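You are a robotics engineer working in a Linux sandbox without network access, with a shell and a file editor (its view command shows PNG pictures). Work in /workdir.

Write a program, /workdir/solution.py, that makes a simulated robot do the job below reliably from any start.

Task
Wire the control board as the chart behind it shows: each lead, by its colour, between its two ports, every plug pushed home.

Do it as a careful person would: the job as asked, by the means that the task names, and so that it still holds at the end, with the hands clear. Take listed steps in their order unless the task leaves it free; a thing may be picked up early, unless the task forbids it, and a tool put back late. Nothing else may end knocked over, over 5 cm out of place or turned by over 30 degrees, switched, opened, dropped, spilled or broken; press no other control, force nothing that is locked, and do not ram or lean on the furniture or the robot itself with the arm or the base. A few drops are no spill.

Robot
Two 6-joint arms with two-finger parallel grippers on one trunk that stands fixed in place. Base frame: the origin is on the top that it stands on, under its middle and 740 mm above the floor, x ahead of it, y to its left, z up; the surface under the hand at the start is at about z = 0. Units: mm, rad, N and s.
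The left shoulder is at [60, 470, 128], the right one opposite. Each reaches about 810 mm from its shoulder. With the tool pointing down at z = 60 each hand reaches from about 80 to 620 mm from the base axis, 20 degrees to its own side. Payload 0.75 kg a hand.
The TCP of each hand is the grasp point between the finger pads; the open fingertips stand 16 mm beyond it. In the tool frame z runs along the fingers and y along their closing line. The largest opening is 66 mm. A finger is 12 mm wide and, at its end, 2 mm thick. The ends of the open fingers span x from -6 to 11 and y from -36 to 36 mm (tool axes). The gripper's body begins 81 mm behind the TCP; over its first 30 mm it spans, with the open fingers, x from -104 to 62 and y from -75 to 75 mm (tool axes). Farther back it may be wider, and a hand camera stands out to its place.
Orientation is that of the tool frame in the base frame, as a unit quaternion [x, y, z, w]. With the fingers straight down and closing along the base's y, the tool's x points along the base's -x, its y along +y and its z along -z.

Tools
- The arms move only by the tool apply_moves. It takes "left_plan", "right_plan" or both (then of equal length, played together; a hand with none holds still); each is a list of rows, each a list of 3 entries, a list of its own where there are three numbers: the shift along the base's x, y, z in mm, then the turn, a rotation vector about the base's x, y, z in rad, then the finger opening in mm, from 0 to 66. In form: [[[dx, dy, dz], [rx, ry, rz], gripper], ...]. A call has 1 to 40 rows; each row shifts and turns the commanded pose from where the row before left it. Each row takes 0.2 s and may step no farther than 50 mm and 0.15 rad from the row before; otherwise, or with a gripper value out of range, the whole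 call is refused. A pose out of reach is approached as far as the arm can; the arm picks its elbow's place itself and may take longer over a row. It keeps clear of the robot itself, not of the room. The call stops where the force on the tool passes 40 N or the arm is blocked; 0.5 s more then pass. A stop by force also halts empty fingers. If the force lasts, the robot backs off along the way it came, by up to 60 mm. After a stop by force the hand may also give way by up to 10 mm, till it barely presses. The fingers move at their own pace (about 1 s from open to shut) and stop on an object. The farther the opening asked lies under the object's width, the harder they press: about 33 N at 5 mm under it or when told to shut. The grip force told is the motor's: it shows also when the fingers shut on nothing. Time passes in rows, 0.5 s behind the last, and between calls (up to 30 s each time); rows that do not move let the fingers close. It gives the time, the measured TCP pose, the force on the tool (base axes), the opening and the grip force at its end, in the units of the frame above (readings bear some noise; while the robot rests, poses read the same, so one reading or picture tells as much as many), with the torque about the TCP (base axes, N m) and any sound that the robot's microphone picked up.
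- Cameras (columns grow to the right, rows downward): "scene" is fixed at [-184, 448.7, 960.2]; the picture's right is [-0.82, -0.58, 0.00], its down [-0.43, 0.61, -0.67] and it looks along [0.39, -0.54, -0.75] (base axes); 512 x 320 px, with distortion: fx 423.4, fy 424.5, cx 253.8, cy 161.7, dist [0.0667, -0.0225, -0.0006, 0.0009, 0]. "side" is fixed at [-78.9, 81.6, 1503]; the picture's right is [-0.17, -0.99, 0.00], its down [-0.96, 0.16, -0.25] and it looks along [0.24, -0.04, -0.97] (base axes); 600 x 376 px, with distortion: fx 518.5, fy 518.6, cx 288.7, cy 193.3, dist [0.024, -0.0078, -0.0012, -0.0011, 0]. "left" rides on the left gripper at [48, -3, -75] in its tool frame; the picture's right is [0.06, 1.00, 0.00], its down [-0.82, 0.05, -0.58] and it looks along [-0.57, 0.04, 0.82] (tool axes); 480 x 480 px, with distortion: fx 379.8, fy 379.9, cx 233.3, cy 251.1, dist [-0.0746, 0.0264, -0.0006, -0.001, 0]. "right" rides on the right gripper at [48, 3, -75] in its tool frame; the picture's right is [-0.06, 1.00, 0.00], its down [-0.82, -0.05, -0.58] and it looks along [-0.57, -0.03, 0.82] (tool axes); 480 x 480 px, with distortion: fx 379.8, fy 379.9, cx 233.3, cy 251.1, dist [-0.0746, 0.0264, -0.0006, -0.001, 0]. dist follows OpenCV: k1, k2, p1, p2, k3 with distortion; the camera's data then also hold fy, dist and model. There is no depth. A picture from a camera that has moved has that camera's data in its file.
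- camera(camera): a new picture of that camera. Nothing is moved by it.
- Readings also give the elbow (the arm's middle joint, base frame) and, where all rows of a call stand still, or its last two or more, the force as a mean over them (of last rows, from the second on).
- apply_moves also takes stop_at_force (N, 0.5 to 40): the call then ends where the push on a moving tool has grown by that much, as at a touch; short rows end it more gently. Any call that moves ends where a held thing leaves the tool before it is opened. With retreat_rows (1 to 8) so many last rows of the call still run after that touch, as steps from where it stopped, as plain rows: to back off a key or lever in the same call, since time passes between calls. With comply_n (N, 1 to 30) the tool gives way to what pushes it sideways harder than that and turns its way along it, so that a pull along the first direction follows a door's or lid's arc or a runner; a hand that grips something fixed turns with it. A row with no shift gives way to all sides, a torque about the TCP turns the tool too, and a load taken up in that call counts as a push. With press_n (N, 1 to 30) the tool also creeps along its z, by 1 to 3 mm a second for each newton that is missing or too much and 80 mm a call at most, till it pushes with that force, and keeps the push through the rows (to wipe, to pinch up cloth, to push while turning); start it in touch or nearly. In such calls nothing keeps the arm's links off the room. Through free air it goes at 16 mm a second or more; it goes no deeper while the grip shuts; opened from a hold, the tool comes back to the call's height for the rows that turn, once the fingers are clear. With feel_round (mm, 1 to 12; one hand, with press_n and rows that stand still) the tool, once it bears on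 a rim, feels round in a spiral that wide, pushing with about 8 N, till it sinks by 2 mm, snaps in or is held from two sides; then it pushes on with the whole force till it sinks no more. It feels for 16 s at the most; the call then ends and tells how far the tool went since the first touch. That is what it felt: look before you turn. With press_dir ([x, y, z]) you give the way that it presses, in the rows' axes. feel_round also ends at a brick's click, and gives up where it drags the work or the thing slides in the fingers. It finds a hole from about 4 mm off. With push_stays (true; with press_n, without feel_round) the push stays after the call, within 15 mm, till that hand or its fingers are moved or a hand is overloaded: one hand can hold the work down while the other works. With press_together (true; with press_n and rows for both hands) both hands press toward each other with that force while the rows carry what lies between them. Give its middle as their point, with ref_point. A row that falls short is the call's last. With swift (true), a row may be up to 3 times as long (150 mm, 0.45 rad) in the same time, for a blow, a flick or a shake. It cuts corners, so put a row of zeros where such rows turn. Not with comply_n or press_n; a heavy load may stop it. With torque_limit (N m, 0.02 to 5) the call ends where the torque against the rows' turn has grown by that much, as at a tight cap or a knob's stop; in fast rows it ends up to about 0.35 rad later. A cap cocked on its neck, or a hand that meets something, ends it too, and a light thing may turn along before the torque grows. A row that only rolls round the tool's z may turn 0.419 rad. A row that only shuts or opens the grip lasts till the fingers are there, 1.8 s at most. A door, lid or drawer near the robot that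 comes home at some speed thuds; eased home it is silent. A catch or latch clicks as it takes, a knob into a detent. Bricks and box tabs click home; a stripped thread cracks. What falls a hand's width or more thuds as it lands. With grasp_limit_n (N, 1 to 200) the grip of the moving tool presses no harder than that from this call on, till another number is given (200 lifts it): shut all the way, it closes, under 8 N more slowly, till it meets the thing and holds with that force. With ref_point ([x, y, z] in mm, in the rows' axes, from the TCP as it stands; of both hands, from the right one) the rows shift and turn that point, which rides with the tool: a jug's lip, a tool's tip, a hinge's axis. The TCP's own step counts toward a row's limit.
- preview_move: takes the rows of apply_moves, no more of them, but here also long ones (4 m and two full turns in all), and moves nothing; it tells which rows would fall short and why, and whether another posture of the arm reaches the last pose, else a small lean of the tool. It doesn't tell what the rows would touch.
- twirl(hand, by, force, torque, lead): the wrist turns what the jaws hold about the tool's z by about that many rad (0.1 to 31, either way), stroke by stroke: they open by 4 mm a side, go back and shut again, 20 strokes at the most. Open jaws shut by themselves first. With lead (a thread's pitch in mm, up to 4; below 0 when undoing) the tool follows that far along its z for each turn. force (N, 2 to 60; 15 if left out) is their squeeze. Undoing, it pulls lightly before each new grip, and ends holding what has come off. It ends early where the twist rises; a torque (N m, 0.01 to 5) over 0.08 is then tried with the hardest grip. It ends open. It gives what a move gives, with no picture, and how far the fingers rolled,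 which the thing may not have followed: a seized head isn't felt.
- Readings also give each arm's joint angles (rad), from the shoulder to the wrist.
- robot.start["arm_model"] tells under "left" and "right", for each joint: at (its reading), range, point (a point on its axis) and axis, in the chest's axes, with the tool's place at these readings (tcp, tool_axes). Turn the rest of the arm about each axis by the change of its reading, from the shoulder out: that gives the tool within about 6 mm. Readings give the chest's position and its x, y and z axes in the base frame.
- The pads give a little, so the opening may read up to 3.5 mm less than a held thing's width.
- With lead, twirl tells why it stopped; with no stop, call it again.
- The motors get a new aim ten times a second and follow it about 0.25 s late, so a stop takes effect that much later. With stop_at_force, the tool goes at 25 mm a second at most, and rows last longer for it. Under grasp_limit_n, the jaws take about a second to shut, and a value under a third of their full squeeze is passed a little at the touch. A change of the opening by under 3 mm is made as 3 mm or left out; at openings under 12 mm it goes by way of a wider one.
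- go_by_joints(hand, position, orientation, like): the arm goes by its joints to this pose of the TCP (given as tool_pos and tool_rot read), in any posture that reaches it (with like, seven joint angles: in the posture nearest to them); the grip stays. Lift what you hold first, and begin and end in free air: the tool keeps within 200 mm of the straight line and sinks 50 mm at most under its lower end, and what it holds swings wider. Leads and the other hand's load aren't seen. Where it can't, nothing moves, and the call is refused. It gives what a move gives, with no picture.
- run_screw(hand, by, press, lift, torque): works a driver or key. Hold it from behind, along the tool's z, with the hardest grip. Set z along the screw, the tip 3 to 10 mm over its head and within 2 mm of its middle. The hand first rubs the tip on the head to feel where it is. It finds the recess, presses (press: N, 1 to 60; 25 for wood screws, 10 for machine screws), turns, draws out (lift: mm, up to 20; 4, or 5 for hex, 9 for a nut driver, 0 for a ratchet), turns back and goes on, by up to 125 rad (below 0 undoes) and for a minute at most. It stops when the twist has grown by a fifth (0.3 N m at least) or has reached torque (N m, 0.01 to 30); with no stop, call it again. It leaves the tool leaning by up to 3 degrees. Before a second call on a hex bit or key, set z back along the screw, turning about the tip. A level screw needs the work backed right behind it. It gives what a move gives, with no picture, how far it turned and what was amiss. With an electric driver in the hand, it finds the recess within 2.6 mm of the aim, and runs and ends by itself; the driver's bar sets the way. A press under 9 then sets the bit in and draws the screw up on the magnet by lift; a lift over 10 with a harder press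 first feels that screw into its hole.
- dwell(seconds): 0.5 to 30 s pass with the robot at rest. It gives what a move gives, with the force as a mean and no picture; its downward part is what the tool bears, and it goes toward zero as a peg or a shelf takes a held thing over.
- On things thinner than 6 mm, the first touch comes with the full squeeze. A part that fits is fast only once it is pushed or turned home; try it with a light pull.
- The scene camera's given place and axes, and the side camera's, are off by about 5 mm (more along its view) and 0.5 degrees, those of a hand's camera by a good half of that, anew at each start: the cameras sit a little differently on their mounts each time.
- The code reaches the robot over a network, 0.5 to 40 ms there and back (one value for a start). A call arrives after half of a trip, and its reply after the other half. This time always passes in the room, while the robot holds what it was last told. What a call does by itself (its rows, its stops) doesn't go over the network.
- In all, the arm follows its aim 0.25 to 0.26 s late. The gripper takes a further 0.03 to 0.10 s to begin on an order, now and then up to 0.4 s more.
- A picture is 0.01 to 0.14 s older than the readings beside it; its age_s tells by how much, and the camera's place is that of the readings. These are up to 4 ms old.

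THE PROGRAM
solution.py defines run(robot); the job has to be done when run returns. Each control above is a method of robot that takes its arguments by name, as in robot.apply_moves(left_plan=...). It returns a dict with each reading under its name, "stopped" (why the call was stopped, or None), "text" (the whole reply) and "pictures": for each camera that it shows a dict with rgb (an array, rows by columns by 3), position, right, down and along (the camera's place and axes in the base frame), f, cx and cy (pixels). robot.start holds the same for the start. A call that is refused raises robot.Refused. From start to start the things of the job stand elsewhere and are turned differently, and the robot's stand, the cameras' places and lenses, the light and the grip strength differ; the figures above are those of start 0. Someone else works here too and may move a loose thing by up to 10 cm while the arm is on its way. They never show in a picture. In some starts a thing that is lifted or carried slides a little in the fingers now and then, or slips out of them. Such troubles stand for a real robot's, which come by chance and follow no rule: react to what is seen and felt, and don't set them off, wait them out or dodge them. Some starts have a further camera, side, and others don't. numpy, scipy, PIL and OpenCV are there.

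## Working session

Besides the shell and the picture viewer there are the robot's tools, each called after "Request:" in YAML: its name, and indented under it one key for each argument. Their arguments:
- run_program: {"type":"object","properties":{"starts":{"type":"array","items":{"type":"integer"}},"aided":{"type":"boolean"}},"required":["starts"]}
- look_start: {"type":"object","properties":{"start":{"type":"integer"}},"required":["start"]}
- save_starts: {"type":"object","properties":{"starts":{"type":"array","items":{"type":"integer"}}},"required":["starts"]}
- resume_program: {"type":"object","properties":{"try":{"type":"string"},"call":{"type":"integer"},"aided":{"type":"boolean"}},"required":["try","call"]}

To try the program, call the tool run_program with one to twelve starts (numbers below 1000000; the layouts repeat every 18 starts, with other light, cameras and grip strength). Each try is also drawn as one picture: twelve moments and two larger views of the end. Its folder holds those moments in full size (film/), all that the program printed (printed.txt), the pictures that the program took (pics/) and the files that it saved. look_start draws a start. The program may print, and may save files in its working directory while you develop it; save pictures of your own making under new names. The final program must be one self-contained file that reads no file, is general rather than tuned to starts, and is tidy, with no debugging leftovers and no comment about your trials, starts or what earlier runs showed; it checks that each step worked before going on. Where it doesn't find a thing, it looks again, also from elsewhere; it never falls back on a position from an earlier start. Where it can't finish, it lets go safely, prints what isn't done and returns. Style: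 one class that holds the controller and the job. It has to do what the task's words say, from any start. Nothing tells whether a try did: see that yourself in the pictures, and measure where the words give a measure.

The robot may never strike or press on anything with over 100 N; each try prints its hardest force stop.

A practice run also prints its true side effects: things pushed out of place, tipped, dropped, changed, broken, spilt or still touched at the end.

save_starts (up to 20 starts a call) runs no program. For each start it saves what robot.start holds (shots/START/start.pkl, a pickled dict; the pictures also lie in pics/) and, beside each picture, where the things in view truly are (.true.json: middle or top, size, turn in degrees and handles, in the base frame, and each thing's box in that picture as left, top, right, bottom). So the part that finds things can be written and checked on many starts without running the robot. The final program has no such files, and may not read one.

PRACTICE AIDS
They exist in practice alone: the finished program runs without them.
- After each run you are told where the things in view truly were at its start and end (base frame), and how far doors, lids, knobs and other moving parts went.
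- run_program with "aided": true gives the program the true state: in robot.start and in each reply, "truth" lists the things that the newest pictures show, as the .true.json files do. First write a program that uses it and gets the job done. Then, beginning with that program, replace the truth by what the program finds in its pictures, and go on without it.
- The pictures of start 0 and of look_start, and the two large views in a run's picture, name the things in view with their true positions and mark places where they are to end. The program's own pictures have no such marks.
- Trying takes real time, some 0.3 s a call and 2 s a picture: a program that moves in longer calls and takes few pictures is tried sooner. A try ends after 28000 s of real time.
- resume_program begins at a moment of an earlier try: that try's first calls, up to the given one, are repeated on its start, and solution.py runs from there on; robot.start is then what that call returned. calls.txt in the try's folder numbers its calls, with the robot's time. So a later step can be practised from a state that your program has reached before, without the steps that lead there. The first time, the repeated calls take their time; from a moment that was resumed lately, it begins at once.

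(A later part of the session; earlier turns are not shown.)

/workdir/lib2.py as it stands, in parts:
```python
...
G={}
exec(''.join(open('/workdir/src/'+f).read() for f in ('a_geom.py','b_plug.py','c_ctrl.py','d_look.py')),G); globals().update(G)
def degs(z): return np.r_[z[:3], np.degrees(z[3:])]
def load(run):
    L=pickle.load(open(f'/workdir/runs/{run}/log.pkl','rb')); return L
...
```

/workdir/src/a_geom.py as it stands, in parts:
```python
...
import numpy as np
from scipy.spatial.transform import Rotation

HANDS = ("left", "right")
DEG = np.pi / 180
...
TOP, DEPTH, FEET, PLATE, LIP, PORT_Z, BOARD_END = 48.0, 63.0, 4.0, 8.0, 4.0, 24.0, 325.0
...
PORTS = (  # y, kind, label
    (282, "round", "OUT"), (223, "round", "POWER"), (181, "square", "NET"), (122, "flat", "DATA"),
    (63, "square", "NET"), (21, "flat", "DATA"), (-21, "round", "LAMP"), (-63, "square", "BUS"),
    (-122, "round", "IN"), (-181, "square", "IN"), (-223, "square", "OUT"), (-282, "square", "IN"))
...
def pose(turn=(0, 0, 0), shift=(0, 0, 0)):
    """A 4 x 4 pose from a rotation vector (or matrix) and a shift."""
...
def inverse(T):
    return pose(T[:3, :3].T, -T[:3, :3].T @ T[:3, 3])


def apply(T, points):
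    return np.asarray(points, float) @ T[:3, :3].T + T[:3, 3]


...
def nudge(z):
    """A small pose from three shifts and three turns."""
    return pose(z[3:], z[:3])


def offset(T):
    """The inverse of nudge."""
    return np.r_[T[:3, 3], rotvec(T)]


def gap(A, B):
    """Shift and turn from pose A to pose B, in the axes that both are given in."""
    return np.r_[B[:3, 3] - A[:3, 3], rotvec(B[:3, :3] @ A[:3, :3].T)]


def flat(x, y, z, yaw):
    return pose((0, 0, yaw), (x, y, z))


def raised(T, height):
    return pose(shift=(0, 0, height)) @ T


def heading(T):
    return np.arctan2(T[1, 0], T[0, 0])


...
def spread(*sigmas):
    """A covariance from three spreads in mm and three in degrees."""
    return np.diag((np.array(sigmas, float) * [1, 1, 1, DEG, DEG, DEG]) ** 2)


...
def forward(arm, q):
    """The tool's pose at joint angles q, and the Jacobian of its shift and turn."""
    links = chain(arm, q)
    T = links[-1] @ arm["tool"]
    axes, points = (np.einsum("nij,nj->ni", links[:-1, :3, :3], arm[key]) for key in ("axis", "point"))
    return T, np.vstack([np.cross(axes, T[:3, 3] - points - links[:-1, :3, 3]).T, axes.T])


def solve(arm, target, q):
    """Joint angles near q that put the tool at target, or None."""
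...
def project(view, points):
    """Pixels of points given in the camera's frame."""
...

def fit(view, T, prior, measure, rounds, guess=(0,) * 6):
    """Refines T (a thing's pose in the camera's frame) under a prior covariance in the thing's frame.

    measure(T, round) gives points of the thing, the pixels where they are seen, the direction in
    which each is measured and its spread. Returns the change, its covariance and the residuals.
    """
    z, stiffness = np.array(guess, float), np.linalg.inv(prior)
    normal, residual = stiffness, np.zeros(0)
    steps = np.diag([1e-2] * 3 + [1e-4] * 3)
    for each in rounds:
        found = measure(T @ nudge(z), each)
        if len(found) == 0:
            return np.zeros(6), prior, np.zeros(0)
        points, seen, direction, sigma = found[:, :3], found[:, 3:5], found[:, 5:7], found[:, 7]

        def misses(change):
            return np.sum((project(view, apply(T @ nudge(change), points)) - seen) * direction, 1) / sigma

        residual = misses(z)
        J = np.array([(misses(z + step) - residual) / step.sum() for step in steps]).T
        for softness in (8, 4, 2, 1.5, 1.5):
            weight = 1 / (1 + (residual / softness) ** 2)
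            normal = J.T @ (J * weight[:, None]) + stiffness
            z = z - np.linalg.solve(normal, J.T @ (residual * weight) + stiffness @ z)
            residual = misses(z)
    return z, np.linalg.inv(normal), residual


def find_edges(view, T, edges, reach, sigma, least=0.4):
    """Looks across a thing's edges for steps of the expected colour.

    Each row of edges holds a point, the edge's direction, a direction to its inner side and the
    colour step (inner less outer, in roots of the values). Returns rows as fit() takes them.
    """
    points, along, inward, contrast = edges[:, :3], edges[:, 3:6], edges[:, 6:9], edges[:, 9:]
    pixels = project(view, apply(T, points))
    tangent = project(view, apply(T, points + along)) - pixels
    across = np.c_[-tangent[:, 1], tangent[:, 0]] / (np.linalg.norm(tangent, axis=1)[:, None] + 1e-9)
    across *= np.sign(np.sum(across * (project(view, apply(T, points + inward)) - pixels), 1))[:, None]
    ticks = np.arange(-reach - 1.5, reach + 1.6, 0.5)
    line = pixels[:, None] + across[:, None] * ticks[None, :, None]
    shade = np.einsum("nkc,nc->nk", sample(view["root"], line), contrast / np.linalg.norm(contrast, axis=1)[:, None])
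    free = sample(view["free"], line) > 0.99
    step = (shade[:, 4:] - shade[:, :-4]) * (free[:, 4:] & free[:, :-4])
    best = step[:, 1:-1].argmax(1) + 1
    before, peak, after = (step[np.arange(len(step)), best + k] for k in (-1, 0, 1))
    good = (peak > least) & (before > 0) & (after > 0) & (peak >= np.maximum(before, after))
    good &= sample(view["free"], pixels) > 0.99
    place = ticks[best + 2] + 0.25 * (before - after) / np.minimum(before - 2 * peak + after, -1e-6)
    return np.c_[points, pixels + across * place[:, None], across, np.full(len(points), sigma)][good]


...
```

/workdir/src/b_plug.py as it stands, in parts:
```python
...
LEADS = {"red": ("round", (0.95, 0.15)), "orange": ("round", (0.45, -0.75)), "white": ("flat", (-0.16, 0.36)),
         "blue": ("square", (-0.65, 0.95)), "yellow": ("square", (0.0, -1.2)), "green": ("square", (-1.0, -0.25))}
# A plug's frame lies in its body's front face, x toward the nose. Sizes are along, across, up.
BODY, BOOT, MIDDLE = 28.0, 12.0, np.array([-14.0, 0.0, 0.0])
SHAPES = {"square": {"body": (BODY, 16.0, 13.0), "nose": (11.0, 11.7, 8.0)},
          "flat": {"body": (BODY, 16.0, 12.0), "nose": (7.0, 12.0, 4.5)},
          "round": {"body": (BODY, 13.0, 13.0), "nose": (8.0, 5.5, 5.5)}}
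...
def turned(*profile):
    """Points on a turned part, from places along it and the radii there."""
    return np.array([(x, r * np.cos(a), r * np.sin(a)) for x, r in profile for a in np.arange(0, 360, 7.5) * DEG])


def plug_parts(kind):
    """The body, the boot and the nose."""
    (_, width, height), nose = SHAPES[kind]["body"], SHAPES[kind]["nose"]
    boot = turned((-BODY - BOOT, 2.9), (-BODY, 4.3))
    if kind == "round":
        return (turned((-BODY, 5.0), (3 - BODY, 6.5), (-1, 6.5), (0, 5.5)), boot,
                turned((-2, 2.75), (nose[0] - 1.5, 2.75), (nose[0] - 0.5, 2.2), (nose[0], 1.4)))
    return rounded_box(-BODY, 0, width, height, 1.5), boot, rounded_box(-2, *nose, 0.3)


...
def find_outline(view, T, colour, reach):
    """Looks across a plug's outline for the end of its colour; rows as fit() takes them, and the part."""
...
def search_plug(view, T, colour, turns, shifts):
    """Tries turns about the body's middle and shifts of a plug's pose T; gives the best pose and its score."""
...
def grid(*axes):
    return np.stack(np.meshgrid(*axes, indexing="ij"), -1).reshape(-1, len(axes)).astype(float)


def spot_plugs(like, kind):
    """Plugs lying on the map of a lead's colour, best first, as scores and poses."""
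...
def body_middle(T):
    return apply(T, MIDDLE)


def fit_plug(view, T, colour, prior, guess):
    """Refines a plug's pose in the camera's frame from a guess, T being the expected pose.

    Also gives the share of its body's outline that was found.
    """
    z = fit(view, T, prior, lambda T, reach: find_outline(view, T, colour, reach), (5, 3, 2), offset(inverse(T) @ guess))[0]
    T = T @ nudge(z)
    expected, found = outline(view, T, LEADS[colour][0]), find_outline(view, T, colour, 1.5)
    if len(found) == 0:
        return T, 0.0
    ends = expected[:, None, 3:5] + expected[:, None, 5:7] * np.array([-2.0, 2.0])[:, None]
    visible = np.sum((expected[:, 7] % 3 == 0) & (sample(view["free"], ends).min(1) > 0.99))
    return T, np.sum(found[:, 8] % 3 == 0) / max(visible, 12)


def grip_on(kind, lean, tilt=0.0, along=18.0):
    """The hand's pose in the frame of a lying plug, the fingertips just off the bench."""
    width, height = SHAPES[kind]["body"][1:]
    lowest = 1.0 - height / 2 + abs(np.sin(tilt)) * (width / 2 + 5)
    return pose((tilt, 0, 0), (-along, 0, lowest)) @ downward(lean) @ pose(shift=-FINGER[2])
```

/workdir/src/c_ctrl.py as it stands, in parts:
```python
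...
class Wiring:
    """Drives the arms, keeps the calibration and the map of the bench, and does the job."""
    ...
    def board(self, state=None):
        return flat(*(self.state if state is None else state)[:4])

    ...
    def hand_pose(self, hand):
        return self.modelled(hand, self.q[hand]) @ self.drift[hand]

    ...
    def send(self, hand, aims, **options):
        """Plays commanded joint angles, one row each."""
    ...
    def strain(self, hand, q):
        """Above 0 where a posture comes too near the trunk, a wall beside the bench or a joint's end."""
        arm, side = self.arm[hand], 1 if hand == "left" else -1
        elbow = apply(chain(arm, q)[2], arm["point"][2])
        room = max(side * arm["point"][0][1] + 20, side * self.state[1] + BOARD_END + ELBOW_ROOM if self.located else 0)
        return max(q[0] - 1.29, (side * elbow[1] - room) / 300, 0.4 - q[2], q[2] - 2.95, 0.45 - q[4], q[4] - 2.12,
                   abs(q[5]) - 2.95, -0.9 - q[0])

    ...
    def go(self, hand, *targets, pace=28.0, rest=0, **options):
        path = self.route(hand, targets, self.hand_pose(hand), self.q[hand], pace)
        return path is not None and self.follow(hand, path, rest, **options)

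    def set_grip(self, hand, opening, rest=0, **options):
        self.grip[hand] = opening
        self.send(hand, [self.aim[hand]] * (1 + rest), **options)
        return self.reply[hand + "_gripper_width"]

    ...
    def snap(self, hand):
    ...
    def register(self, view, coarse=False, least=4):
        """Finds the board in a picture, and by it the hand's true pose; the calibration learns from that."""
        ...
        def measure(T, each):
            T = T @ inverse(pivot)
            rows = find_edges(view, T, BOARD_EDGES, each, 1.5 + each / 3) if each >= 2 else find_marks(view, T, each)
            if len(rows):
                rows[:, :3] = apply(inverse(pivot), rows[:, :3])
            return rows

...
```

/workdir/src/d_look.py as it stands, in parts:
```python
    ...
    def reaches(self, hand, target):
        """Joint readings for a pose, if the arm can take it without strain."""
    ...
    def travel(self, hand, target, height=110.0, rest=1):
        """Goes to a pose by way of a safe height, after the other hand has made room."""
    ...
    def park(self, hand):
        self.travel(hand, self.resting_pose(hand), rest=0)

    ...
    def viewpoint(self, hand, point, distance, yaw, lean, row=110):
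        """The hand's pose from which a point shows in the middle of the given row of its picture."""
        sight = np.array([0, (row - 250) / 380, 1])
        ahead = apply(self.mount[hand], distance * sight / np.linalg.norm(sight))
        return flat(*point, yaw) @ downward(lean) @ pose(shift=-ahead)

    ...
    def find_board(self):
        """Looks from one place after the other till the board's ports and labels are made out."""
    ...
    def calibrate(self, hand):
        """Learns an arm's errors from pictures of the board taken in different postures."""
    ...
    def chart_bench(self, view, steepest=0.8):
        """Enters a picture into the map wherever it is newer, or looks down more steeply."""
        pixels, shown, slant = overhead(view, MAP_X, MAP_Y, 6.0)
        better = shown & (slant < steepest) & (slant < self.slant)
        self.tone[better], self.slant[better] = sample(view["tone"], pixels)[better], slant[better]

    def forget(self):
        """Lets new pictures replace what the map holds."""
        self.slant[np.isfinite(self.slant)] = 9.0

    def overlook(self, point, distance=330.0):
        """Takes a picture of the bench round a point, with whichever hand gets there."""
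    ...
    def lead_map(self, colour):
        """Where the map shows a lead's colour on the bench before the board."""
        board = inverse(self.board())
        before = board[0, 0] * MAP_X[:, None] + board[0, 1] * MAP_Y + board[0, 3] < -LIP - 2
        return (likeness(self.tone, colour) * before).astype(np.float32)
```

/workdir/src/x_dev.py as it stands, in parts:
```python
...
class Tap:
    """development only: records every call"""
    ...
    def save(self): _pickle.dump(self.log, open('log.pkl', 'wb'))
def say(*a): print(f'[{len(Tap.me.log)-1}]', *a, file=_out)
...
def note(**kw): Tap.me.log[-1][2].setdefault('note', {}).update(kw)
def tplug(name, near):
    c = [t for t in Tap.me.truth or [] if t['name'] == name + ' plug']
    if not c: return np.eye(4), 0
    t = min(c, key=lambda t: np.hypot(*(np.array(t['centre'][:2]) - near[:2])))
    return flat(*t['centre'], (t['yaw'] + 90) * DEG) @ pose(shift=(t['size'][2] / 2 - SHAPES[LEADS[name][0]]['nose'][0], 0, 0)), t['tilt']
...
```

```bash
cd /workdir && python3 - <<'E'
b=open('src/b_plug.py').read()
b=b.replace("BODY, BOOT, MIDDLE = 28.0, 12.0, np.array([-14.0, 0.0, 0.0])","BODY, BOOT, MIDDLE = 29.1, 10.5, np.array([-14.5, 0.0, 0.0])")
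b=b.replace('"nose": (7.0, 12.0, 4.5)','"nose": (7.4, 12.0, 4.5)')
b=b.replace("turned((-BODY - BOOT, 2.9), (-BODY, 4.3))","turned((-BODY - BOOT, 2.6), (-BODY, 4.3))")
b=b.replace("turned((-BODY, 5.0), (3 - BODY, 6.5), (-1, 6.5), (0, 5.5))","turned((-BODY, 5.2), (1.7 - BODY, 6.25), (-1.1, 6.25), (0, 5.15))")
b=b.replace("width, height, 1.5), boot","width, height, 1.85), boot")
open('src/b_plug.py','w').write(b)
E
python3 t_dims.py
```

```text
('2', 47) whi up16 0.58 0.94 z -0.0 pitch 0.8 [-0.  -0.  -0.1  0. ] 0.48
('2', 51) whi up0 0.61 0.93 z -0.0 pitch 0.4 [-0.1  0.  -0.3  0.3] 0.49
('2', 80) whi up16 0.58 1.01 z -0.2 pitch -1.6 [ 0.1 -0.4  0.2 -0.1] 0.24
('2', 84) whi up0 0.60 0.97 z -0.9 pitch -1.7 [ 0.  -0.2  0.  -0. ] 0.30
('2', 114) ora up16 0.62 0.94 z -0.7 pitch 1.4 [ 0.  -0.   0.4  0.2] 0.29
('2', 118) ora up0 0.57 0.93 z 0.1 pitch 0.8 [-0.2  0.5  0.2  0.3] 0.48
('2', 148) ora up16 0.62 0.98 z 2.6 pitch 4.0 [-0.2 -0.   0.6  0.2] 0.59
('2', 152) ora up0 0.52 0.81 z 1.1 pitch 1.3 [-0.3  0.3  0.3  0.5] 0.82
('2', 181) gre up16 0.64 1.00 z -0.1 pitch -0.5 [ 0.  -0.4  0.2 -0. ] 0.29
('2', 185) gre up0 0.65 1.00 z 0.0 pitch -0.7 [-0.  -0.4  0.2  0.1] 0.38
('2', 221) red up16 0.55 0.93 z -3.7 pitch -0.9 [ 0.  -0.1  0.3  0.1] 0.39
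('2', 223) red up0 0.50 0.84 z -1.4 pitch -0.2 [-0.1  0.3  0.4  0.2] 0.59
('2', 251) red up16 0.65 0.93 z -0.2 pitch -1.9 [-0.4  0.2 -0.1  0.4] 0.80
('2', 255) red up0 0.59 0.86 z 1.0 pitch 0.3 [-0.1 -0.1  0.8  0.3] 0.65
('7', 45) whi up16 0.60 0.97 z 0.9 pitch 1.2 [ 0.  0. -0.  0.] 0.24
('7', 48) whi up0 0.60 0.97 z 0.6 pitch 0.9 [-0.  -0.1 -0.1  0.1] 0.29
('7', 77) whi up16 0.58 0.89 z 0.5 pitch 0.2 [ 0.1 -0.2  0.3 -0.2] 0.24
('7', 81) whi up0 0.57 0.89 z -0.3 pitch 0.1 [ 0.  -0.2  0.3 -0.1] 0.20
```

```bash
cd /workdir && cat src/e3.py && python3 - <<'E'
from lib2 import *
L=load('008_start2')
for i in (200,236): print(L[i][2].keys()); print(L[i][2]['text'][-900:])
print({k:v for k,v in L[200][2].items() if 'heard' in k or 'sound' in k or k=='stopped'})
E
cat t_det.py | head -30; tail -5 runs/008_start2/calls.txt
```

```text
def job(tap):
    w=Wiring(tap); f=open('out.txt','w')
    for h in HANDS: w.travel(h,flat(350,400*(1 if h=='left' else -1),260,0)@downward())
    def probe(h,qs):
        before=forward(w.arm[h],w.aim[h])[0]; rows=[]
        for q in qs:
            after=forward(w.arm[h],q)[0]; st=gap(before,after); before=after; rows.append([st[:3].tolist(),st[3:].tolist(),66.])
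        r=tap.preview_move(**{h+'_plan':rows}); return r
    import re
    for h in HANDS:
      s=1 if h=='left' else -1
      for rad in (200,280,360,440,520):
        for z in (20,200):
          for yaw in (0,90,-90):
            ws=np.arange(0.9,1.85,.03); qs=[]
            q=w.reaches(h,flat(60+rad*np.cos(.9),s*(470-rad*np.sin(.9)),z,(yaw-90+50)*DEG*-s)@downward())
            if q is None: continue
            for x in ws: qs.append(np.r_[x,q[1:]])
            r=probe(h,[w.aim[h]+(qs[0]-w.aim[h])*u for u in (.25,.5,.75)]+qs)
            m=re.search(r'row (\d+)',r['text']); print(h,rad,z,yaw,ws[int(m.group(1))-4].round(2) if m else None,r['text'][:150].replace('\n',' | ') if yaw==0 and z==20 else '',file=f)
    print(r,file=f)
def run(robot):
    tap=Tap(robot)
    try: job(tap)
    finally: tap.save()
dict_keys(['stopped', 'text', 't', 'left_tool_pos', 'left_tool_rot', 'left_force', 'left_mean force', 'left_torque', 'left_gripper_width', 'left_grip_force', 'left_joint angles', 'left_elbow', 'right_tool_pos', 'right_tool_rot', 'right_force', 'right_mean force', 'right_torque', 'right_gripper_width', 'right_grip_force', 'right_joint angles', 'right_elbow', "right joints allow a turn about the tool's z of", 'the right tool went since the first touch', 'chest position', 'chest axes', 'heard', 'stopped in row 3 (right hand)', 'truth', 'pictures'])
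, -0.09, 0.01]
left_torque: [-0.01, 0.0, 0.0]
left_gripper_width: 65.8
left_grip_force: 0.1
left_joint angles: [0.241, -0.279, 0.0, 1.808, 0.056, 1.635, 0.22]
left_elbow: [34.8, 476.1, 432.8]
right_tool_pos: [409.2, -264.7, 40.2]
right_tool_rot: [-0.025, 0.994, -0.02, 0.104]
right_force: [-0.8, -0.7, 3.4]
right_mean force: [-13.86, -3.48, -2.79]
right_torque: [-0.01, -0.12, -0.04]
right_gripper_width: 14.8
right_grip_force: 33.1
right_joint angles: [0.604, 0.234, 0.0, 1.943, -0.201, 0.822, 0.679]
right_elbow: [165.0, -398.0, 406.2]
right joints allow a turn about the tool's z of: [2.269, -3.665]
the right tool went since the first touch: [10.9, 0.5, -0.1]
chest position: [-0.0, 0.0, 128.1]
chest axes: [[1.0, 0.0, 0.0], [0.0, 1.0, 0.0], [0.0, 0.0, 1.0]]
heard: snap
stopped in row 3 (right hand): it sank and bears again, or is held from two sides; the commanded pose is now the measured one
dict_keys(['stopped', 'text', 't', 'left_tool_pos', 'left_tool_rot', 'left_force', 'left_mean force', 'left_torque', 'left_gripper_width', 'left_grip_force', 'left_joint angles', 'left_elbow', 'right_tool_pos', 'right_tool_rot', 'right_force', 'right_mean force', 'right_torque', 'right_gripper_width', 'right_grip_force', 'right_joint angles', 'right_elbow', "left joints allow a turn about the tool's z of", 'the left tool went since the first touch', 'chest position', 'chest axes', 'heard', 'stopped in row 3 (left hand)', 'truth', 'pictures'])
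6.05, 1.51]
left_torque: [-0.12, -0.17, -0.03]
left_gripper_width: 11.2
left_grip_force: 32.7
left_joint angles: [0.595, 0.286, 0.0, 1.845, -0.072, 0.915, 0.653]
left_elbow: [178.0, 391.0, 398.9]
right_tool_pos: [320.7, -405.6, 245.1]
right_tool_rot: [-0.004, 1.0, -0.019, 0.021]
right_force: [1.3, 1.1, 2.0]
right_mean force: [1.33, 0.62, -0.34]
right_torque: [-0.11, 0.14, -0.01]
right_gripper_width: 65.8
right_grip_force: 0.3
right_joint angles: [0.278, -0.318, 0.0, 1.845, -0.047, 1.585, 0.269]
right_elbow: [24.1, -479.9, 432.1]
left joints allow a turn about the tool's z of: [3.665, -2.269]
the left tool went since the first touch: [6.7, 0.0, -1.3]
chest position: [-0.0, 0.0, 128.1]
chest axes: [[1.0, -0.0001, 0.0], [0.0001, 1.0, 0.0], [0.0, 0.0, 1.0]]
heard: snap
stopped in row 3 (left hand): it sank and bears again, or is held from two sides; the commanded pose is now the measured one
{'stopped': 'stopped in row 3 (right hand): it sank and bears again, or is held from two sides; the commanded pose is now the measured one', 'heard': 'snap'}
from lib2 import *
import time
class R: start=pickle.load(open('shots/0/start.pkl','rb'))
w=Wiring(R)
for s in range(12):
    m=pickle.load(open(f'runs/006_start{s}/map.pkl','rb')); w.tone=m['tone'].astype(np.float32); w.state=m['state']
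    tr=load(f'006_start{s}')[0][2]['truth']; t0=time.time(); out=[]
    for c,(kind,_) in LEADS.items():
        o=c[0]+':'
        for sc,T in spot_plugs(w.lead_map(c),kind):
            t=[t for t in tr if t['name']==c+' plug']
            if t:
                cen=apply(T,(SHAPES[kind]['nose'][0]-t[0]['size'][2]/2,0,0)); t=min(t,key=lambda t:np.linalg.norm(t['centre']-cen))
                o+=f" {sc:.2f}({np.linalg.norm((t['centre']-cen)[:2]):.0f},{np.degrees(wrap(heading(T)-(t['yaw']+90)*DEG)):.0f})"
            else: o+=f' {sc:.2f}'
        out.append(o)
    print(s,*out,f'{time.time()-t0:.1f}s')
270 411.1 s apply_moves
271 412.2 s apply_moves
272 412.2 s camera
273 415.5 s apply_moves
274 416.6 s apply_moves
```

```bash
cd /workdir && python3 - <<'E'
a=open('src/a_geom.py').read()
i=a.index("def fit(view"); j=a.index("def find_edges")
a=a[:i]+'''def fit(view, T, prior, measure, rounds, guess=(0,) * 6, bloom=1e-3):
    """Refines T (a thing's pose in the camera's frame) under a prior covariance in the thing's frame.

    measure(T, round) gives points of the thing, the pixels where they are seen, the direction in
    which each is measured and its spread; bloom is the spread of an error that all of them share.
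    Returns the change, its covariance and the residuals.
    """
    z, stiffness = np.r_[guess, 0.0], np.linalg.inv(block_diag(prior, bloom ** 2))
    normal, residual = stiffness, np.zeros(0)
    steps = np.diag([1e-2] * 3 + [1e-4] * 3 + [1e-2])
    for each in rounds:
        found = measure(T @ nudge(z), each)
        if len(found) == 0:
            return np.zeros(6), prior, np.zeros(0)
        points, seen, direction, sigma = found[:, :3], found[:, 3:5], found[:, 5:7], found[:, 7]

        def misses(change):
            return (np.sum((project(view, apply(T @ nudge(change), points)) - seen) * direction, 1) + change[6]) / sigma

        residual = misses(z)
        J = np.array([(misses(z + step) - residual) / step.sum() for step in steps]).T
        for softness in (8, 4, 2, 1.5, 1.5):
            weight = 1 / (1 + (residual / softness) ** 2)
            normal = J.T @ (J * weight[:, None]) + stiffness
            z = z - np.linalg.solve(normal, J.T @ (residual * weight) + stiffness @ z)
            residual = misses(z)
    return z[:6], np.linalg.inv(normal)[:6, :6], residual


'''+a[j:]
a=a.replace("return pose(z[3:], z[:3])","return pose(z[3:6], z[:3])").replace("from scipy.spatial","from scipy.linalg import block_diag\nfrom scipy.spatial")
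a=a.replace("0.4 - q[2]","0.5 - q[2]")
open('src/a_geom.py','w').write(a)
c=open('src/c_ctrl.py').read().replace("0.4 - q[2]","0.55 - q[2]"); open('src/c_ctrl.py','w').write(c)
b=open('src/b_plug.py').read()
b=b.replace("""    z = fit(view, T, prior, lambda T, reach: find_outline(view, T, colour, reach), (5, 3, 2), offset(inverse(T) @ guess))[0]
""","""    z = fit(view, T, prior, lambda T, reach: find_outline(view, T, colour, reach), (5, 3, 2), offset(inverse(T) @ guess),
            0.5 if LEADS[colour][0] == "round" else 0.2)[0]
""").replace("lowest = 1.0 - height / 2","lowest = 0.7 - height / 2")
open('src/b_plug.py','w').write(b)
E
cat > src/e_hand.py <<'E'

    # ------------------------------------------------------------------------ handling a plug

    def settle(self, hand, target, tries=3):
        """Goes to a pose nearby and corrects what friction leaves; False if the hand comes down on something."""
        for _ in range(tries):
            moved = self.go(hand, target, pace=10, rest=1)
            miss = gap(target, self.hand_pose(hand))[:3]
            if not moved or (miss[2] > 2 and self.reply[hand + "_force"][2] > 8):
                return False
            if np.linalg.norm(miss) < 0.8:
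                break
        return True

    def see_lying(self, view, colour, plug, doubt):
        """A lying plug's pose from a close picture, or None; doubt is how far it may be from where it was."""
        height = SHAPES[LEADS[colour][0]]["body"][2]
        expected = inverse(view["eye"]) @ plug
        steps = np.linspace(-1, 1, 11)
        guess, _ = search_plug(view, expected, colour, grid([0], [0], steps[1::2] * 2 * doubt * DEG),
                               grid(steps * doubt, steps * doubt * 0.6, [0]))
        loose, share = fit_plug(view, guess, colour, spread(3, 3, 4, 8, 6, 4), guess)
        seen = view["eye"] @ loose
        middle, eye = body_middle(seen), view["eye"][:3, 3]
        say('   lying', round(share, 2), np.r_[middle[2] - height / 2, np.degrees(np.arcsin(seen[2, :2]))]); note(plug=loose, col=colour, stage='lying')  #D
        if abs(middle[2] - height / 2) < 2.5 and abs(seen[2, 0]) < 0.08:
            middle = eye + (middle - eye) * (eye[2] - height / 2) / (eye[2] - middle[2])
            level = inverse(view["eye"]) @ flat(*middle, heading(seen)) @ pose(shift=-MIDDLE)
            seen = view["eye"] @ fit_plug(view, level, colour, spread(3, 3, 0.3, 0.3, 0.3, 4), level)[0]
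        return seen if share > 0.45 else None

    def see_held(self, view, colour, held):
        """The held plug's pose in the hand's frame, or None where the picture doesn't show it there."""
        mount = self.mount[view["hand"]]
        expected = inverse(mount) @ held
        prior = spread(1.5, 0.3, 0.6, 0.7, 1.5, 0.7)
        seen, share = fit_plug(view, expected, colour, prior, expected)
        if share < 0.75:
            guess, _ = search_plug(view, expected, colour, grid([0], np.arange(-36, 37, 4) * DEG, [0]),
                                   grid(np.arange(-10, 10.1, 0.8), [0], np.arange(-7, 4.1, 1.2)))
            slipped, more = fit_plug(view, guess, colour, spread(3, 0.3, 2, 0.7, 5, 0.7), guess)
            if more > share + 0.1:
                seen, share = slipped, more
        say('   held', round(share, 2), degs(offset(inverse(expected) @ seen))); note(plug=seen, col=colour, stage='held')  #D
        return mount @ seen if share > 0.4 else None

    def pick(self, hand, colour, plug, grip):
        """Takes a lying plug and lifts it; gives its pose in the hand's frame, or None."""
        kind = LEADS[colour][0]
        _, width, height = SHAPES[kind]["body"]
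        self.grip[hand] = 40
        if not self.travel(hand, self.viewpoint(hand, body_middle(plug), 140, heading(plug), 15 * DEG, 105), rest=2):
            return None
        view = self.snap(hand)
        self.forget()
        self.chart_bench(view, 1.2)
        near = [T for _, T in spot_plugs(self.lead_map(colour), kind) if np.linalg.norm(body_middle(T) - body_middle(plug)) < 25]
        plug = self.see_lying(view, colour, near[0], 5) if near else None
        if plug is None:
            return None
        self.grip[hand] = width + 9
        for height_over, tries in ((18, 1), (7, 1), (0, 3)):
            level = flat(*plug[:2, 3], height / 2, heading(plug))
            if not self.settle(hand, raised(level @ grip, height_over), tries):
                say('   blocked', height_over, self.reply[hand + '_force'])  #D
                self.go(hand, raised(self.hand_pose(hand), 40))
                return None
            if height_over != 7:
                seen = self.see_lying(self.snap(hand), colour, plug, 2.5)
                plug = plug if seen is None else seen
        shift = offset(grip @ inverse(self.hand_pose(hand)) @ plug) * [1, 0, 1, 0, 1, 0]
        held = inverse(grip) @ nudge(shift)
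        opening = self.set_grip(hand, 0)
        say('   gripped', opening, degs(shift))  #D
        self.go(hand, raised(self.hand_pose(hand), 30), rest=1)
        return self.see_held(self.snap(hand), colour, held)

    def socket(self, port, out=0.0, up=0.0):
        """The pose of a plug that is home in a port, or so far before and above that."""
        return self.board() @ pose(shift=(-out, PORTS[port][0], PORT_Z + up))

    def press(self, hand, force, rows=3, **options):
        """Pushes toward the board; tells whether a plug was heard to snap home."""
        self.send(hand, [self.aim[hand]] * rows, press_n=force, press_dir=self.board()[:3, 0].tolist(), **options)
        self.aim[hand], self.slack[hand] = self.q[hand].copy(), np.zeros(6)
        return "snap" in str(self.reply.get("heard"))
E
cat > src/e5.py <<'E'
def survey(w):
    w.forget()
    for x,ys in ((-90,(330,150,-30,-210,-390)),(-240,(-370,-200,0,200,350))):
        for y in ys: w.overlook(apply(w.board(),(x,y,0)))
def trial(w,h,col,H,port,off,force,feel,first):
    kind=LEADS[col][0]; nose=SHAPES[kind]['nose'][0]
    tip=lambda: degs(offset(inverse(w.socket(port))@w.hand_pose(h)@H@pose(shift=(nose,0,0))))
    def true():
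        T,t=tplug(col,w.socket(port)[:3,3]); return degs(offset(inverse(w.socket(port))@T@pose(shift=(nose,0,0))))[[0,1,2,5]],t
    say('TRIAL',col,port,off,force,feel)
    if not w.travel(h,w.socket(port,nose+45,8)@inverse(H),height=55 if first else 0): say('no way'); return None
    v=w.snap(h); n=w.register(v); H=w.see_held(v,col,H)
    if H is None: return None
    w.settle(h,w.socket(port,nose+10)@inverse(H),1); v=w.snap(h); n=w.register(v); w.see_held(v,col,H); say(' at 10',n,tip(),true())
    w.settle(h,w.socket(port,nose+2)@pose(shift=(0,*off))@inverse(H),2); t0=w.reply['t']; say(' start',tip())
    ok=w.press(h,force,feel_round=feel) if feel else w.press(h,force,12)
    say(' RESULT',ok,tip(),'t %.1f'%(w.reply['t']-t0),w.reply.get(h+'_mean force'))
    v=w.snap(h); n=w.register(v); H2=w.see_held(v,col,H); say(' seen',n,tip(),true())
    if not ok and tip()[0]>2.5:
        ok=w.press(h,30,12); say(' AGAIN',ok,tip(),w.reply.get(h+'_mean force')); w.go(h,w.hand_pose(h)); v=w.snap(h); w.see_held(v,col,H); say(' seen',true())
    return H
def pull(w,h,port):
    x0=w.hand_pose(h); out=[]
    for k in range(14):
        T=forward(w.arm[h],w.aim[h])[0]; T[0,3]-=2.5 if k<10 else 5
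        if not w.send(h,[solve(w.arm[h],T,w.aim[h])]*2): break
        d=x0[0,3]-w.hand_pose(h)[0,3]; out.append((round(d,1),w.reply[h+'_force'][0]))
        if d>11: break
    say(' pull',*out); return d>11
def job(tap):
    w=Wiring(tap)
    for h in HANDS: w.park(h)
    first=w.find_board(); say('found',first,w.state[:4])
    for h in (first,HANDS[first=='left']): say('calib',h,w.calibrate(h))
    survey(w); _pickle.dump(dict(tone=w.tone.astype(np.float16),slant=w.slant.astype(np.float16),state=w.state),open('map.pkl','wb'))
    rng=np.random.default_rng(int(abs(w.state[1])*100))
    for col,ports in (('white',(3,5)),('orange',(6,8)),('blue',(2,4))):
        kind=LEADS[col][0]; G=grip_on(kind,15*DEG)
        c=sorted([X for s,X in spot_plugs(w.lead_map(col),kind)][:2],key=lambda X:-X[1,3]); opts=[]
        for P,port in zip(c,ports):
            Q=w.socket(port)
            opts+=[(np.linalg.norm(Q[:3,3]-P[:3,3]),h,P,port) for h in HANDS if all(w.reaches(h,T) is not None for T in (P@G,raised(P@G,60),Q@G,w.socket(port,55,45)@G))]
        for _,h,P,port in sorted(opts,key=lambda o:o[0])[:2]:
            say('PLUG',col,port,h,P[:2,3],w.reaches(h,w.socket(port)@G)); H=w.pick(h,col,P,G)
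            if H is not None: break
            w.set_grip(h,40)
        else: continue
        T=[((0,0),22,3),(tuple(rng.uniform(-2.5,2.5,2).round(1)),28,4),((0,0),28,0)]
        for k,(off,force,feel) in enumerate(T):
            H=trial(w,h,col,H,port,off,force,feel,k==0)
            if H is None or k==2 or not pull(w,h,port): break
        w.set_grip(h,26); w.go(h,raised(w.hand_pose(h),45),rest=1); v=w.snap(h); w.register(v); note(col=col,stage='end',port=port,eye2=v['eye'])
    for h in HANDS: w.park(h)
def run(robot):
    tap=Tap(robot)
    try: job(tap)
    finally: tap.save()
E
sed -i "s/'d_look.py')/'d_look.py','e_hand.py')/; s/^G={}/G={'say':lambda *a:None,'note':lambda **k:None}/" lib2.py
cat src/a_geom.py src/b_plug.py src/c_ctrl.py src/d_look.py src/e_hand.py src/x_dev.py src/e5.py > solution.py; python3 -c "import solution"; rm -f out.txt
```

```text
(no output)
```

Request:
run_program:
  starts: [12,13,14,15,16,17]
  aided: true

```text
start 12: the program ran to its end; ended at 212 s after 132 calls; force stops 1, the hardest at 40 N; side effects: cb white lead b is still touched; picture: runs/009_start12/film.png
truly, at the start (base frame, mm): red lead middle [282.0, 147.0, 3.0]; red plug middle [284.0, 278.0, 6.0], turned -1.0 degrees; red plug middle [279.0, 16.0, 6.0], turned 179.0 degrees; blue lead middle [151.0, 44.0, 3.0]; blue plug middle [124.0, 173.0, 7.0], turned 12.0 degrees; blue plug middle [178.0, -86.0, 7.0], turned -168.0 degrees; white lead middle [362.0, 155.0, 3.0]; white plug middle [336.0, 283.0, 6.0], turned 11.0 degrees; white plug middle [387.0, 27.0, 6.0], turned -169.0 degrees; orange lead middle [363.0, -238.0, 3.0]; orange plug middle [333.0, -111.0, 6.0], turned 13.0 degrees; orange plug middle [392.0, -365.0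, 6.0], turned -167.0 degrees; yellow lead middle [162.0, -113.0, 9.0]; yellow plug middle [174.0, 18.0, 7.0], turned -6.0 degrees; yellow plug middle [149.0, -245.0, 7.0], turned 174.0 degrees; green lead middle [224.0, -183.0, 3.0]
truly, at the end (base frame, mm): red lead middle [276.0, 148.0, 3.0]; red plug middle [284.0, 278.0, 6.0], turned -2.0 degrees; red plug middle [261.0, 17.0, 6.0], turned 171.0 degrees; blue lead middle [151.0, 44.0, 3.0]; blue plug middle [124.0, 173.0, 7.0], turned 12.0 degrees; blue plug middle [178.0, -86.0, 7.0], turned -168.0 degrees; white lead middle [355.0, 39.0, 21.0]; white plug middle [305.0, 154.0, 6.0], turned 11.0 degrees; white plug middle [449.0, -24.0, 56.0], turned -100.0 degrees; orange lead middle [348.0, -220.0, 3.0]; orange plug middle [333.0, -90.0, 6.0], turned 2.0 degrees; orange plug middle [382.0, -344.0, 6.0], turned -158.0 degrees; yellow lead middle [162.0, -113.0, 9.0]; yellow plug middle [174.0, 18.0, 7.0], turned -6.0 degrees; yellow plug middle [149.0, -245.0, 7.0], turned 174.0 degrees; green lead middle [224.0, -183.0, 3.0]

start 13: the program ran to its end; ended at 208 s after 134 calls; force stops 0; side effects: none; picture: runs/009_start13/film.png
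truly, at the start (base frame, mm): red lead middle [281.0, 115.0, 3.0]; red plug middle [278.0, 246.0, 6.0], turned 1.0 degrees; red plug middle [285.0, -15.0, 6.0], turned -179.0 degrees; blue lead middle [169.0, 101.0, 3.0]; blue plug middle [187.0, 232.0, 7.0], turned -8.0 degrees; blue plug middle [151.0, -31.0, 7.0], turned 172.0 degrees; white lead middle [334.0, 118.0, 3.0]; white plug middle [340.0, 249.0, 6.0], turned -3.0 degrees; white plug middle [328.0, -12.0, 6.0], turned 177.0 degrees; orange lead middle [391.0, -177.0, 3.0]; orange plug middle [386.0, -46.0, 6.0], turned 2.0 degrees; orange plug middle [394.0, -307.0, 6.0], turned -178.0 degrees; yellow lead middle [198.0, -236.0, 3.0]; yellow plug middle [155.0, -110.0, 7.0], turned 19.0 degrees; yellow plug middle [241.0, -361.0, 7.0], turned -161.0 degrees; green lead middle [324.0, -234.0, 3.0]
truly, at the end (base frame, mm): red lead middle [274.0, 116.0, 3.0]; red plug middle [278.0, 247.0, 6.0], turned 0.0 degrees; red plug middle [273.0, -14.0, 6.0], turned -177.0 degrees; blue lead middle [169.0, 101.0, 3.0]; blue plug middle [187.0, 232.0, 7.0], turned -8.0 degrees; blue plug middle [151.0, -31.0, 7.0], turned 172.0 degrees; white lead middle [314.0, 49.0, 8.0]; white plug middle [300.0, 174.0, 6.0], turned -10.0 degrees; white plug middle [396.0, -33.0, 17.0], turned -107.0 degrees; orange lead middle [391.0, -177.0, 3.0]; orange plug middle [386.0, -46.0, 6.0], turned 2.0 degrees; orange plug middle [394.0, -307.0, 6.0], turned -178.0 degrees; yellow lead middle [198.0, -236.0, 3.0]; yellow plug middle [155.0, -110.0, 7.0], turned 19.0 degrees; yellow plug middle [241.0, -361.0, 7.0], turned -161.0 degrees; green lead middle [324.0, -234.0, 3.0]

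start 14: the program ran to its end; ended at 270 s after 176 calls; force stops 1, the hardest at 40 N; side effects: none; picture: runs/009_start14/film.png
truly, at the start (base frame, mm): red lead middle [294.0, 162.0, 3.0]; red plug middle [287.0, 293.0, 6.0], turned 3.0 degrees; red plug middle [300.0, 32.0, 6.0], turned -177.0 degrees; blue lead middle [164.0, 82.0, 3.0]; blue plug middle [167.0, 215.0, 7.0], turned -2.0 degrees; blue plug middle [160.0, -50.0, 7.0], turned 178.0 degrees; white lead middle [348.0, 147.0, 3.0]; white plug middle [357.0, 277.0, 6.0], turned -4.0 degrees; white plug middle [339.0, 17.0, 6.0], turned 176.0 degrees; orange lead middle [394.0, -266.0, 3.0]; orange plug middle [391.0, -135.0, 6.0], turned 1.0 degrees; orange plug middle [396.0, -396.0, 6.0], turned -179.0 degrees; yellow lead middle [196.0, -229.0, 3.0]; yellow plug middle [211.0, -98.0, 7.0], turned -7.0 degrees; yellow plug middle [180.0, -361.0, 7.0], turned 173.0 degrees; green lead middle [295.0, -247.0, 3.0]
truly, at the end (base frame, mm): red lead middle [294.0, 162.0, 3.0]; red plug middle [287.0, 293.0, 6.0], turned 2.0 degrees; red plug middle [307.0, 32.0, 6.0], turned -174.0 degrees; blue lead middle [164.0, 82.0, 3.0]; blue plug middle [167.0, 215.0, 7.0], turned -2.0 degrees; blue plug middle [160.0, -50.0, 7.0], turned 178.0 degrees; white lead middle [358.0, 48.0, 22.0]; white plug middle [307.0, 162.0, 6.0], turned 8.0 degrees; white plug middle [454.0, -19.0, 57.0], turned -104.0 degrees; orange lead middle [337.0, -112.0, 3.0]; orange plug middle [377.0, 2.0, 6.0], turned -36.0 degrees; orange plug middle [389.0, -197.0, 6.0], turned -118.0 degrees; yellow lead middle [196.0, -229.0, 3.0]; yellow plug middle [211.0, -98.0, 7.0], turned -7.0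 degrees; yellow plug middle [180.0, -361.0, 7.0], turned 173.0 degrees; green lead middle [283.0, -247.0, 3.0]

start 15: the program ran to its end; ended at 299 s after 182 calls; force stops 8, the hardest at 51 N; side effects: none; picture: runs/009_start15/film.png
truly, at the start (base frame, mm): red lead middle [288.0, 153.0, 3.0]; red plug middle [288.0, 284.0, 6.0], turned 0.0 degrees; red plug middle [288.0, 22.0, 6.0], turned 180.0 degrees; blue lead middle [172.0, 105.0, 3.0]; blue plug middle [169.0, 236.0, 7.0], turned -1.0 degrees; blue plug middle [167.0, -29.0, 7.0], turned 179.0 degrees; white lead middle [334.0, 126.0, 3.0]; white plug middle [327.0, 256.0, 6.0], turned 3.0 degrees; white plug middle [342.0, -4.0, 6.0], turned -177.0 degrees; orange lead middle [350.0, -211.0, 3.0]; orange plug middle [374.0, -82.0, 6.0], turned -11.0 degrees; orange plug middle [326.0, -339.0, 6.0], turned 169.0 degrees; yellow lead middle [166.0, -81.0, 9.0]; yellow plug middle [153.0, 50.0, 7.0], turned 6.0 degrees; yellow plug middle [178.0, -214.0, 7.0], turned -175.0 degrees; green lead middle [291.0, -235.0, 3.0]
truly, at the end (base frame, mm): red lead middle [281.0, 154.0, 3.0]; red plug middle [288.0, 284.0, 6.0], turned 0.0 degrees; red plug middle [261.0, 24.0, 6.0], turned 167.0 degrees; blue lead middle [172.0, 105.0, 3.0]; blue plug middle [169.0, 236.0, 7.0], turned -1.0 degrees; blue plug middle [167.0, -29.0, 7.0], turned 179.0 degrees; white lead middle [316.0, 36.0, 3.0]; white plug middle [300.0, 161.0, 6.0], turned -8.0 degrees; white plug middle [395.0, -52.0, 6.0], turned -117.0 degrees; orange lead middle [316.0, -150.0, 5.0]; orange plug middle [357.0, -48.0, 8.0], turned -47.0 degrees; orange plug middle [385.0, -183.0, 6.0], turned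 -81.0 degrees; yellow lead middle [166.0, -81.0, 9.0]; yellow plug middle [153.0, 50.0, 7.0], turned 6.0 degrees; yellow plug middle [178.0, -214.0, 7.0], turned -175.0 degrees; green lead middle [287.0, -234.0, 3.0]

start 16: the program ran to its end; ended at 291 s after 203 calls; force stops 6, the hardest at 47 N; side effects: none; picture: runs/009_start16/film.png
truly, at the start (base frame, mm): red lead middle [341.0, 24.0, 3.0]; red plug middle [320.0, 152.0, 6.0], turned 9.0 degrees; red plug middle [362.0, -105.0, 6.0], turned -171.0 degrees; blue lead middle [211.0, 31.0, 3.0]; blue plug middle [231.0, 162.0, 7.0], turned -9.0 degrees; blue plug middle [190.0, -100.0, 7.0], turned 171.0 degrees; white lead middle [382.0, -76.0, 3.0]; white plug middle [375.0, 54.0, 6.0], turned 3.0 degrees; white plug middle [388.0, -206.0, 6.0], turned -177.0 degrees; orange lead middle [327.0, -214.0, 3.0]; orange plug middle [329.0, -83.0, 6.0], turned 0.0 degrees; orange plug middle [321.0, -344.0, 6.0], turned 176.0 degrees; yellow lead middle [241.0, -338.0, 3.0]; yellow plug middle [242.0, -206.0, 7.0], turned 0.0 degrees; yellow plug middle [241.0, -471.0, 7.0], turned 180.0 degrees; green lead middle [308.0, -345.0, 3.0]
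truly, at the end (base frame, mm): red lead middle [341.0, 24.0, 3.0]; red plug middle [320.0, 152.0, 6.0], turned 9.0 degrees; red plug middle [362.0, -106.0, 6.0], turned -171.0 degrees; blue lead middle [241.0, 17.0, 3.0]; blue plug middle [228.0, 146.0, 7.0], turned -6.0 degrees; blue plug middle [309.0, -88.0, 10.0], turned -132.0 degrees; white lead middle [318.0, -107.0, 4.0]; white plug middle [365.0, 4.0, 6.0], turned -57.0 degrees; white plug middle [331.0, -233.0, 6.0], turned -167.0 degrees; orange lead middle [325.0, -199.0, 3.0]; orange plug middle [336.0, -73.0, 6.0], turned -15.0 degrees; orange plug middle [383.0, -264.0, 6.0], turned -85.0 degrees; yellow lead middle [241.0, -338.0, 3.0]; yellow plug middle [242.0, -206.0, 7.0], turned 0.0 degrees; yellow plug middle [241.0, -471.0, 7.0], turned 180.0 degrees; green lead middle [300.0, -342.0, 4.0]

start 17: the program ran to its end; ended at 263 s after 168 calls; force stops 6, the hardest at 59 N; side effects: none; picture: runs/009_start17/film.png
truly, at the start (base frame, mm): red lead middle [303.0, 124.0, 3.0]; red plug middle [308.0, 255.0, 6.0], turned -3.0 degrees; red plug middle [297.0, -7.0, 6.0], turned 177.0 degrees; blue lead middle [166.0, 64.0, 4.0]; blue plug middle [182.0, 195.0, 7.0], turned -8.0 degrees; blue plug middle [146.0, -68.0, 7.0], turned 172.0 degrees; white lead middle [365.0, 128.0, 3.0]; white plug middle [369.0, 258.0, 6.0], turned -2.0 degrees; white plug middle [362.0, -3.0, 6.0], turned 178.0 degrees; orange lead middle [348.0, -257.0, 3.0]; orange plug middle [357.0, -126.0, 6.0], turned -4.0 degrees; orange plug middle [338.0, -387.0, 6.0], turned 176.0 degrees; yellow lead middle [166.0, -108.0, 3.0]; yellow plug middle [136.0, 21.0, 7.0], turned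 13.0 degrees; yellow plug middle [195.0, -238.0, 7.0], turned -167.0 degrees; green lead middle [386.0, -229.0, 3.0]
truly, at the end (base frame, mm): red lead middle [292.0, 126.0, 3.0]; red plug middle [308.0, 255.0, 6.0], turned -3.0 degrees; red plug middle [264.0, -2.0, 6.0], turned 166.0 degrees; blue lead middle [166.0, 64.0, 4.0]; blue plug middle [182.0, 195.0, 7.0], turned -8.0 degrees; blue plug middle [146.0, -68.0, 7.0], turned 172.0 degrees; white lead middle [321.0, 49.0, 7.0]; white plug middle [326.0, 170.0, 6.0], turned -25.0 degrees; white plug middle [402.0, -18.0, 23.0], turned -92.0 degrees; orange lead middle [330.0, -71.0, 4.0]; orange plug middle [322.0, 58.0, 6.0], turned -1.0 degrees; orange plug middle [389.0, -158.0, 9.0], turned -92.0 degrees; yellow lead middle [166.0, -108.0, 3.0]; yellow plug middle [136.0, 21.0, 7.0], turned 13.0 degrees; yellow plug middle [195.0, -238.0, 7.0], turned -167.0 degrees; green lead middle [388.0, -181.0, 3.0]
```

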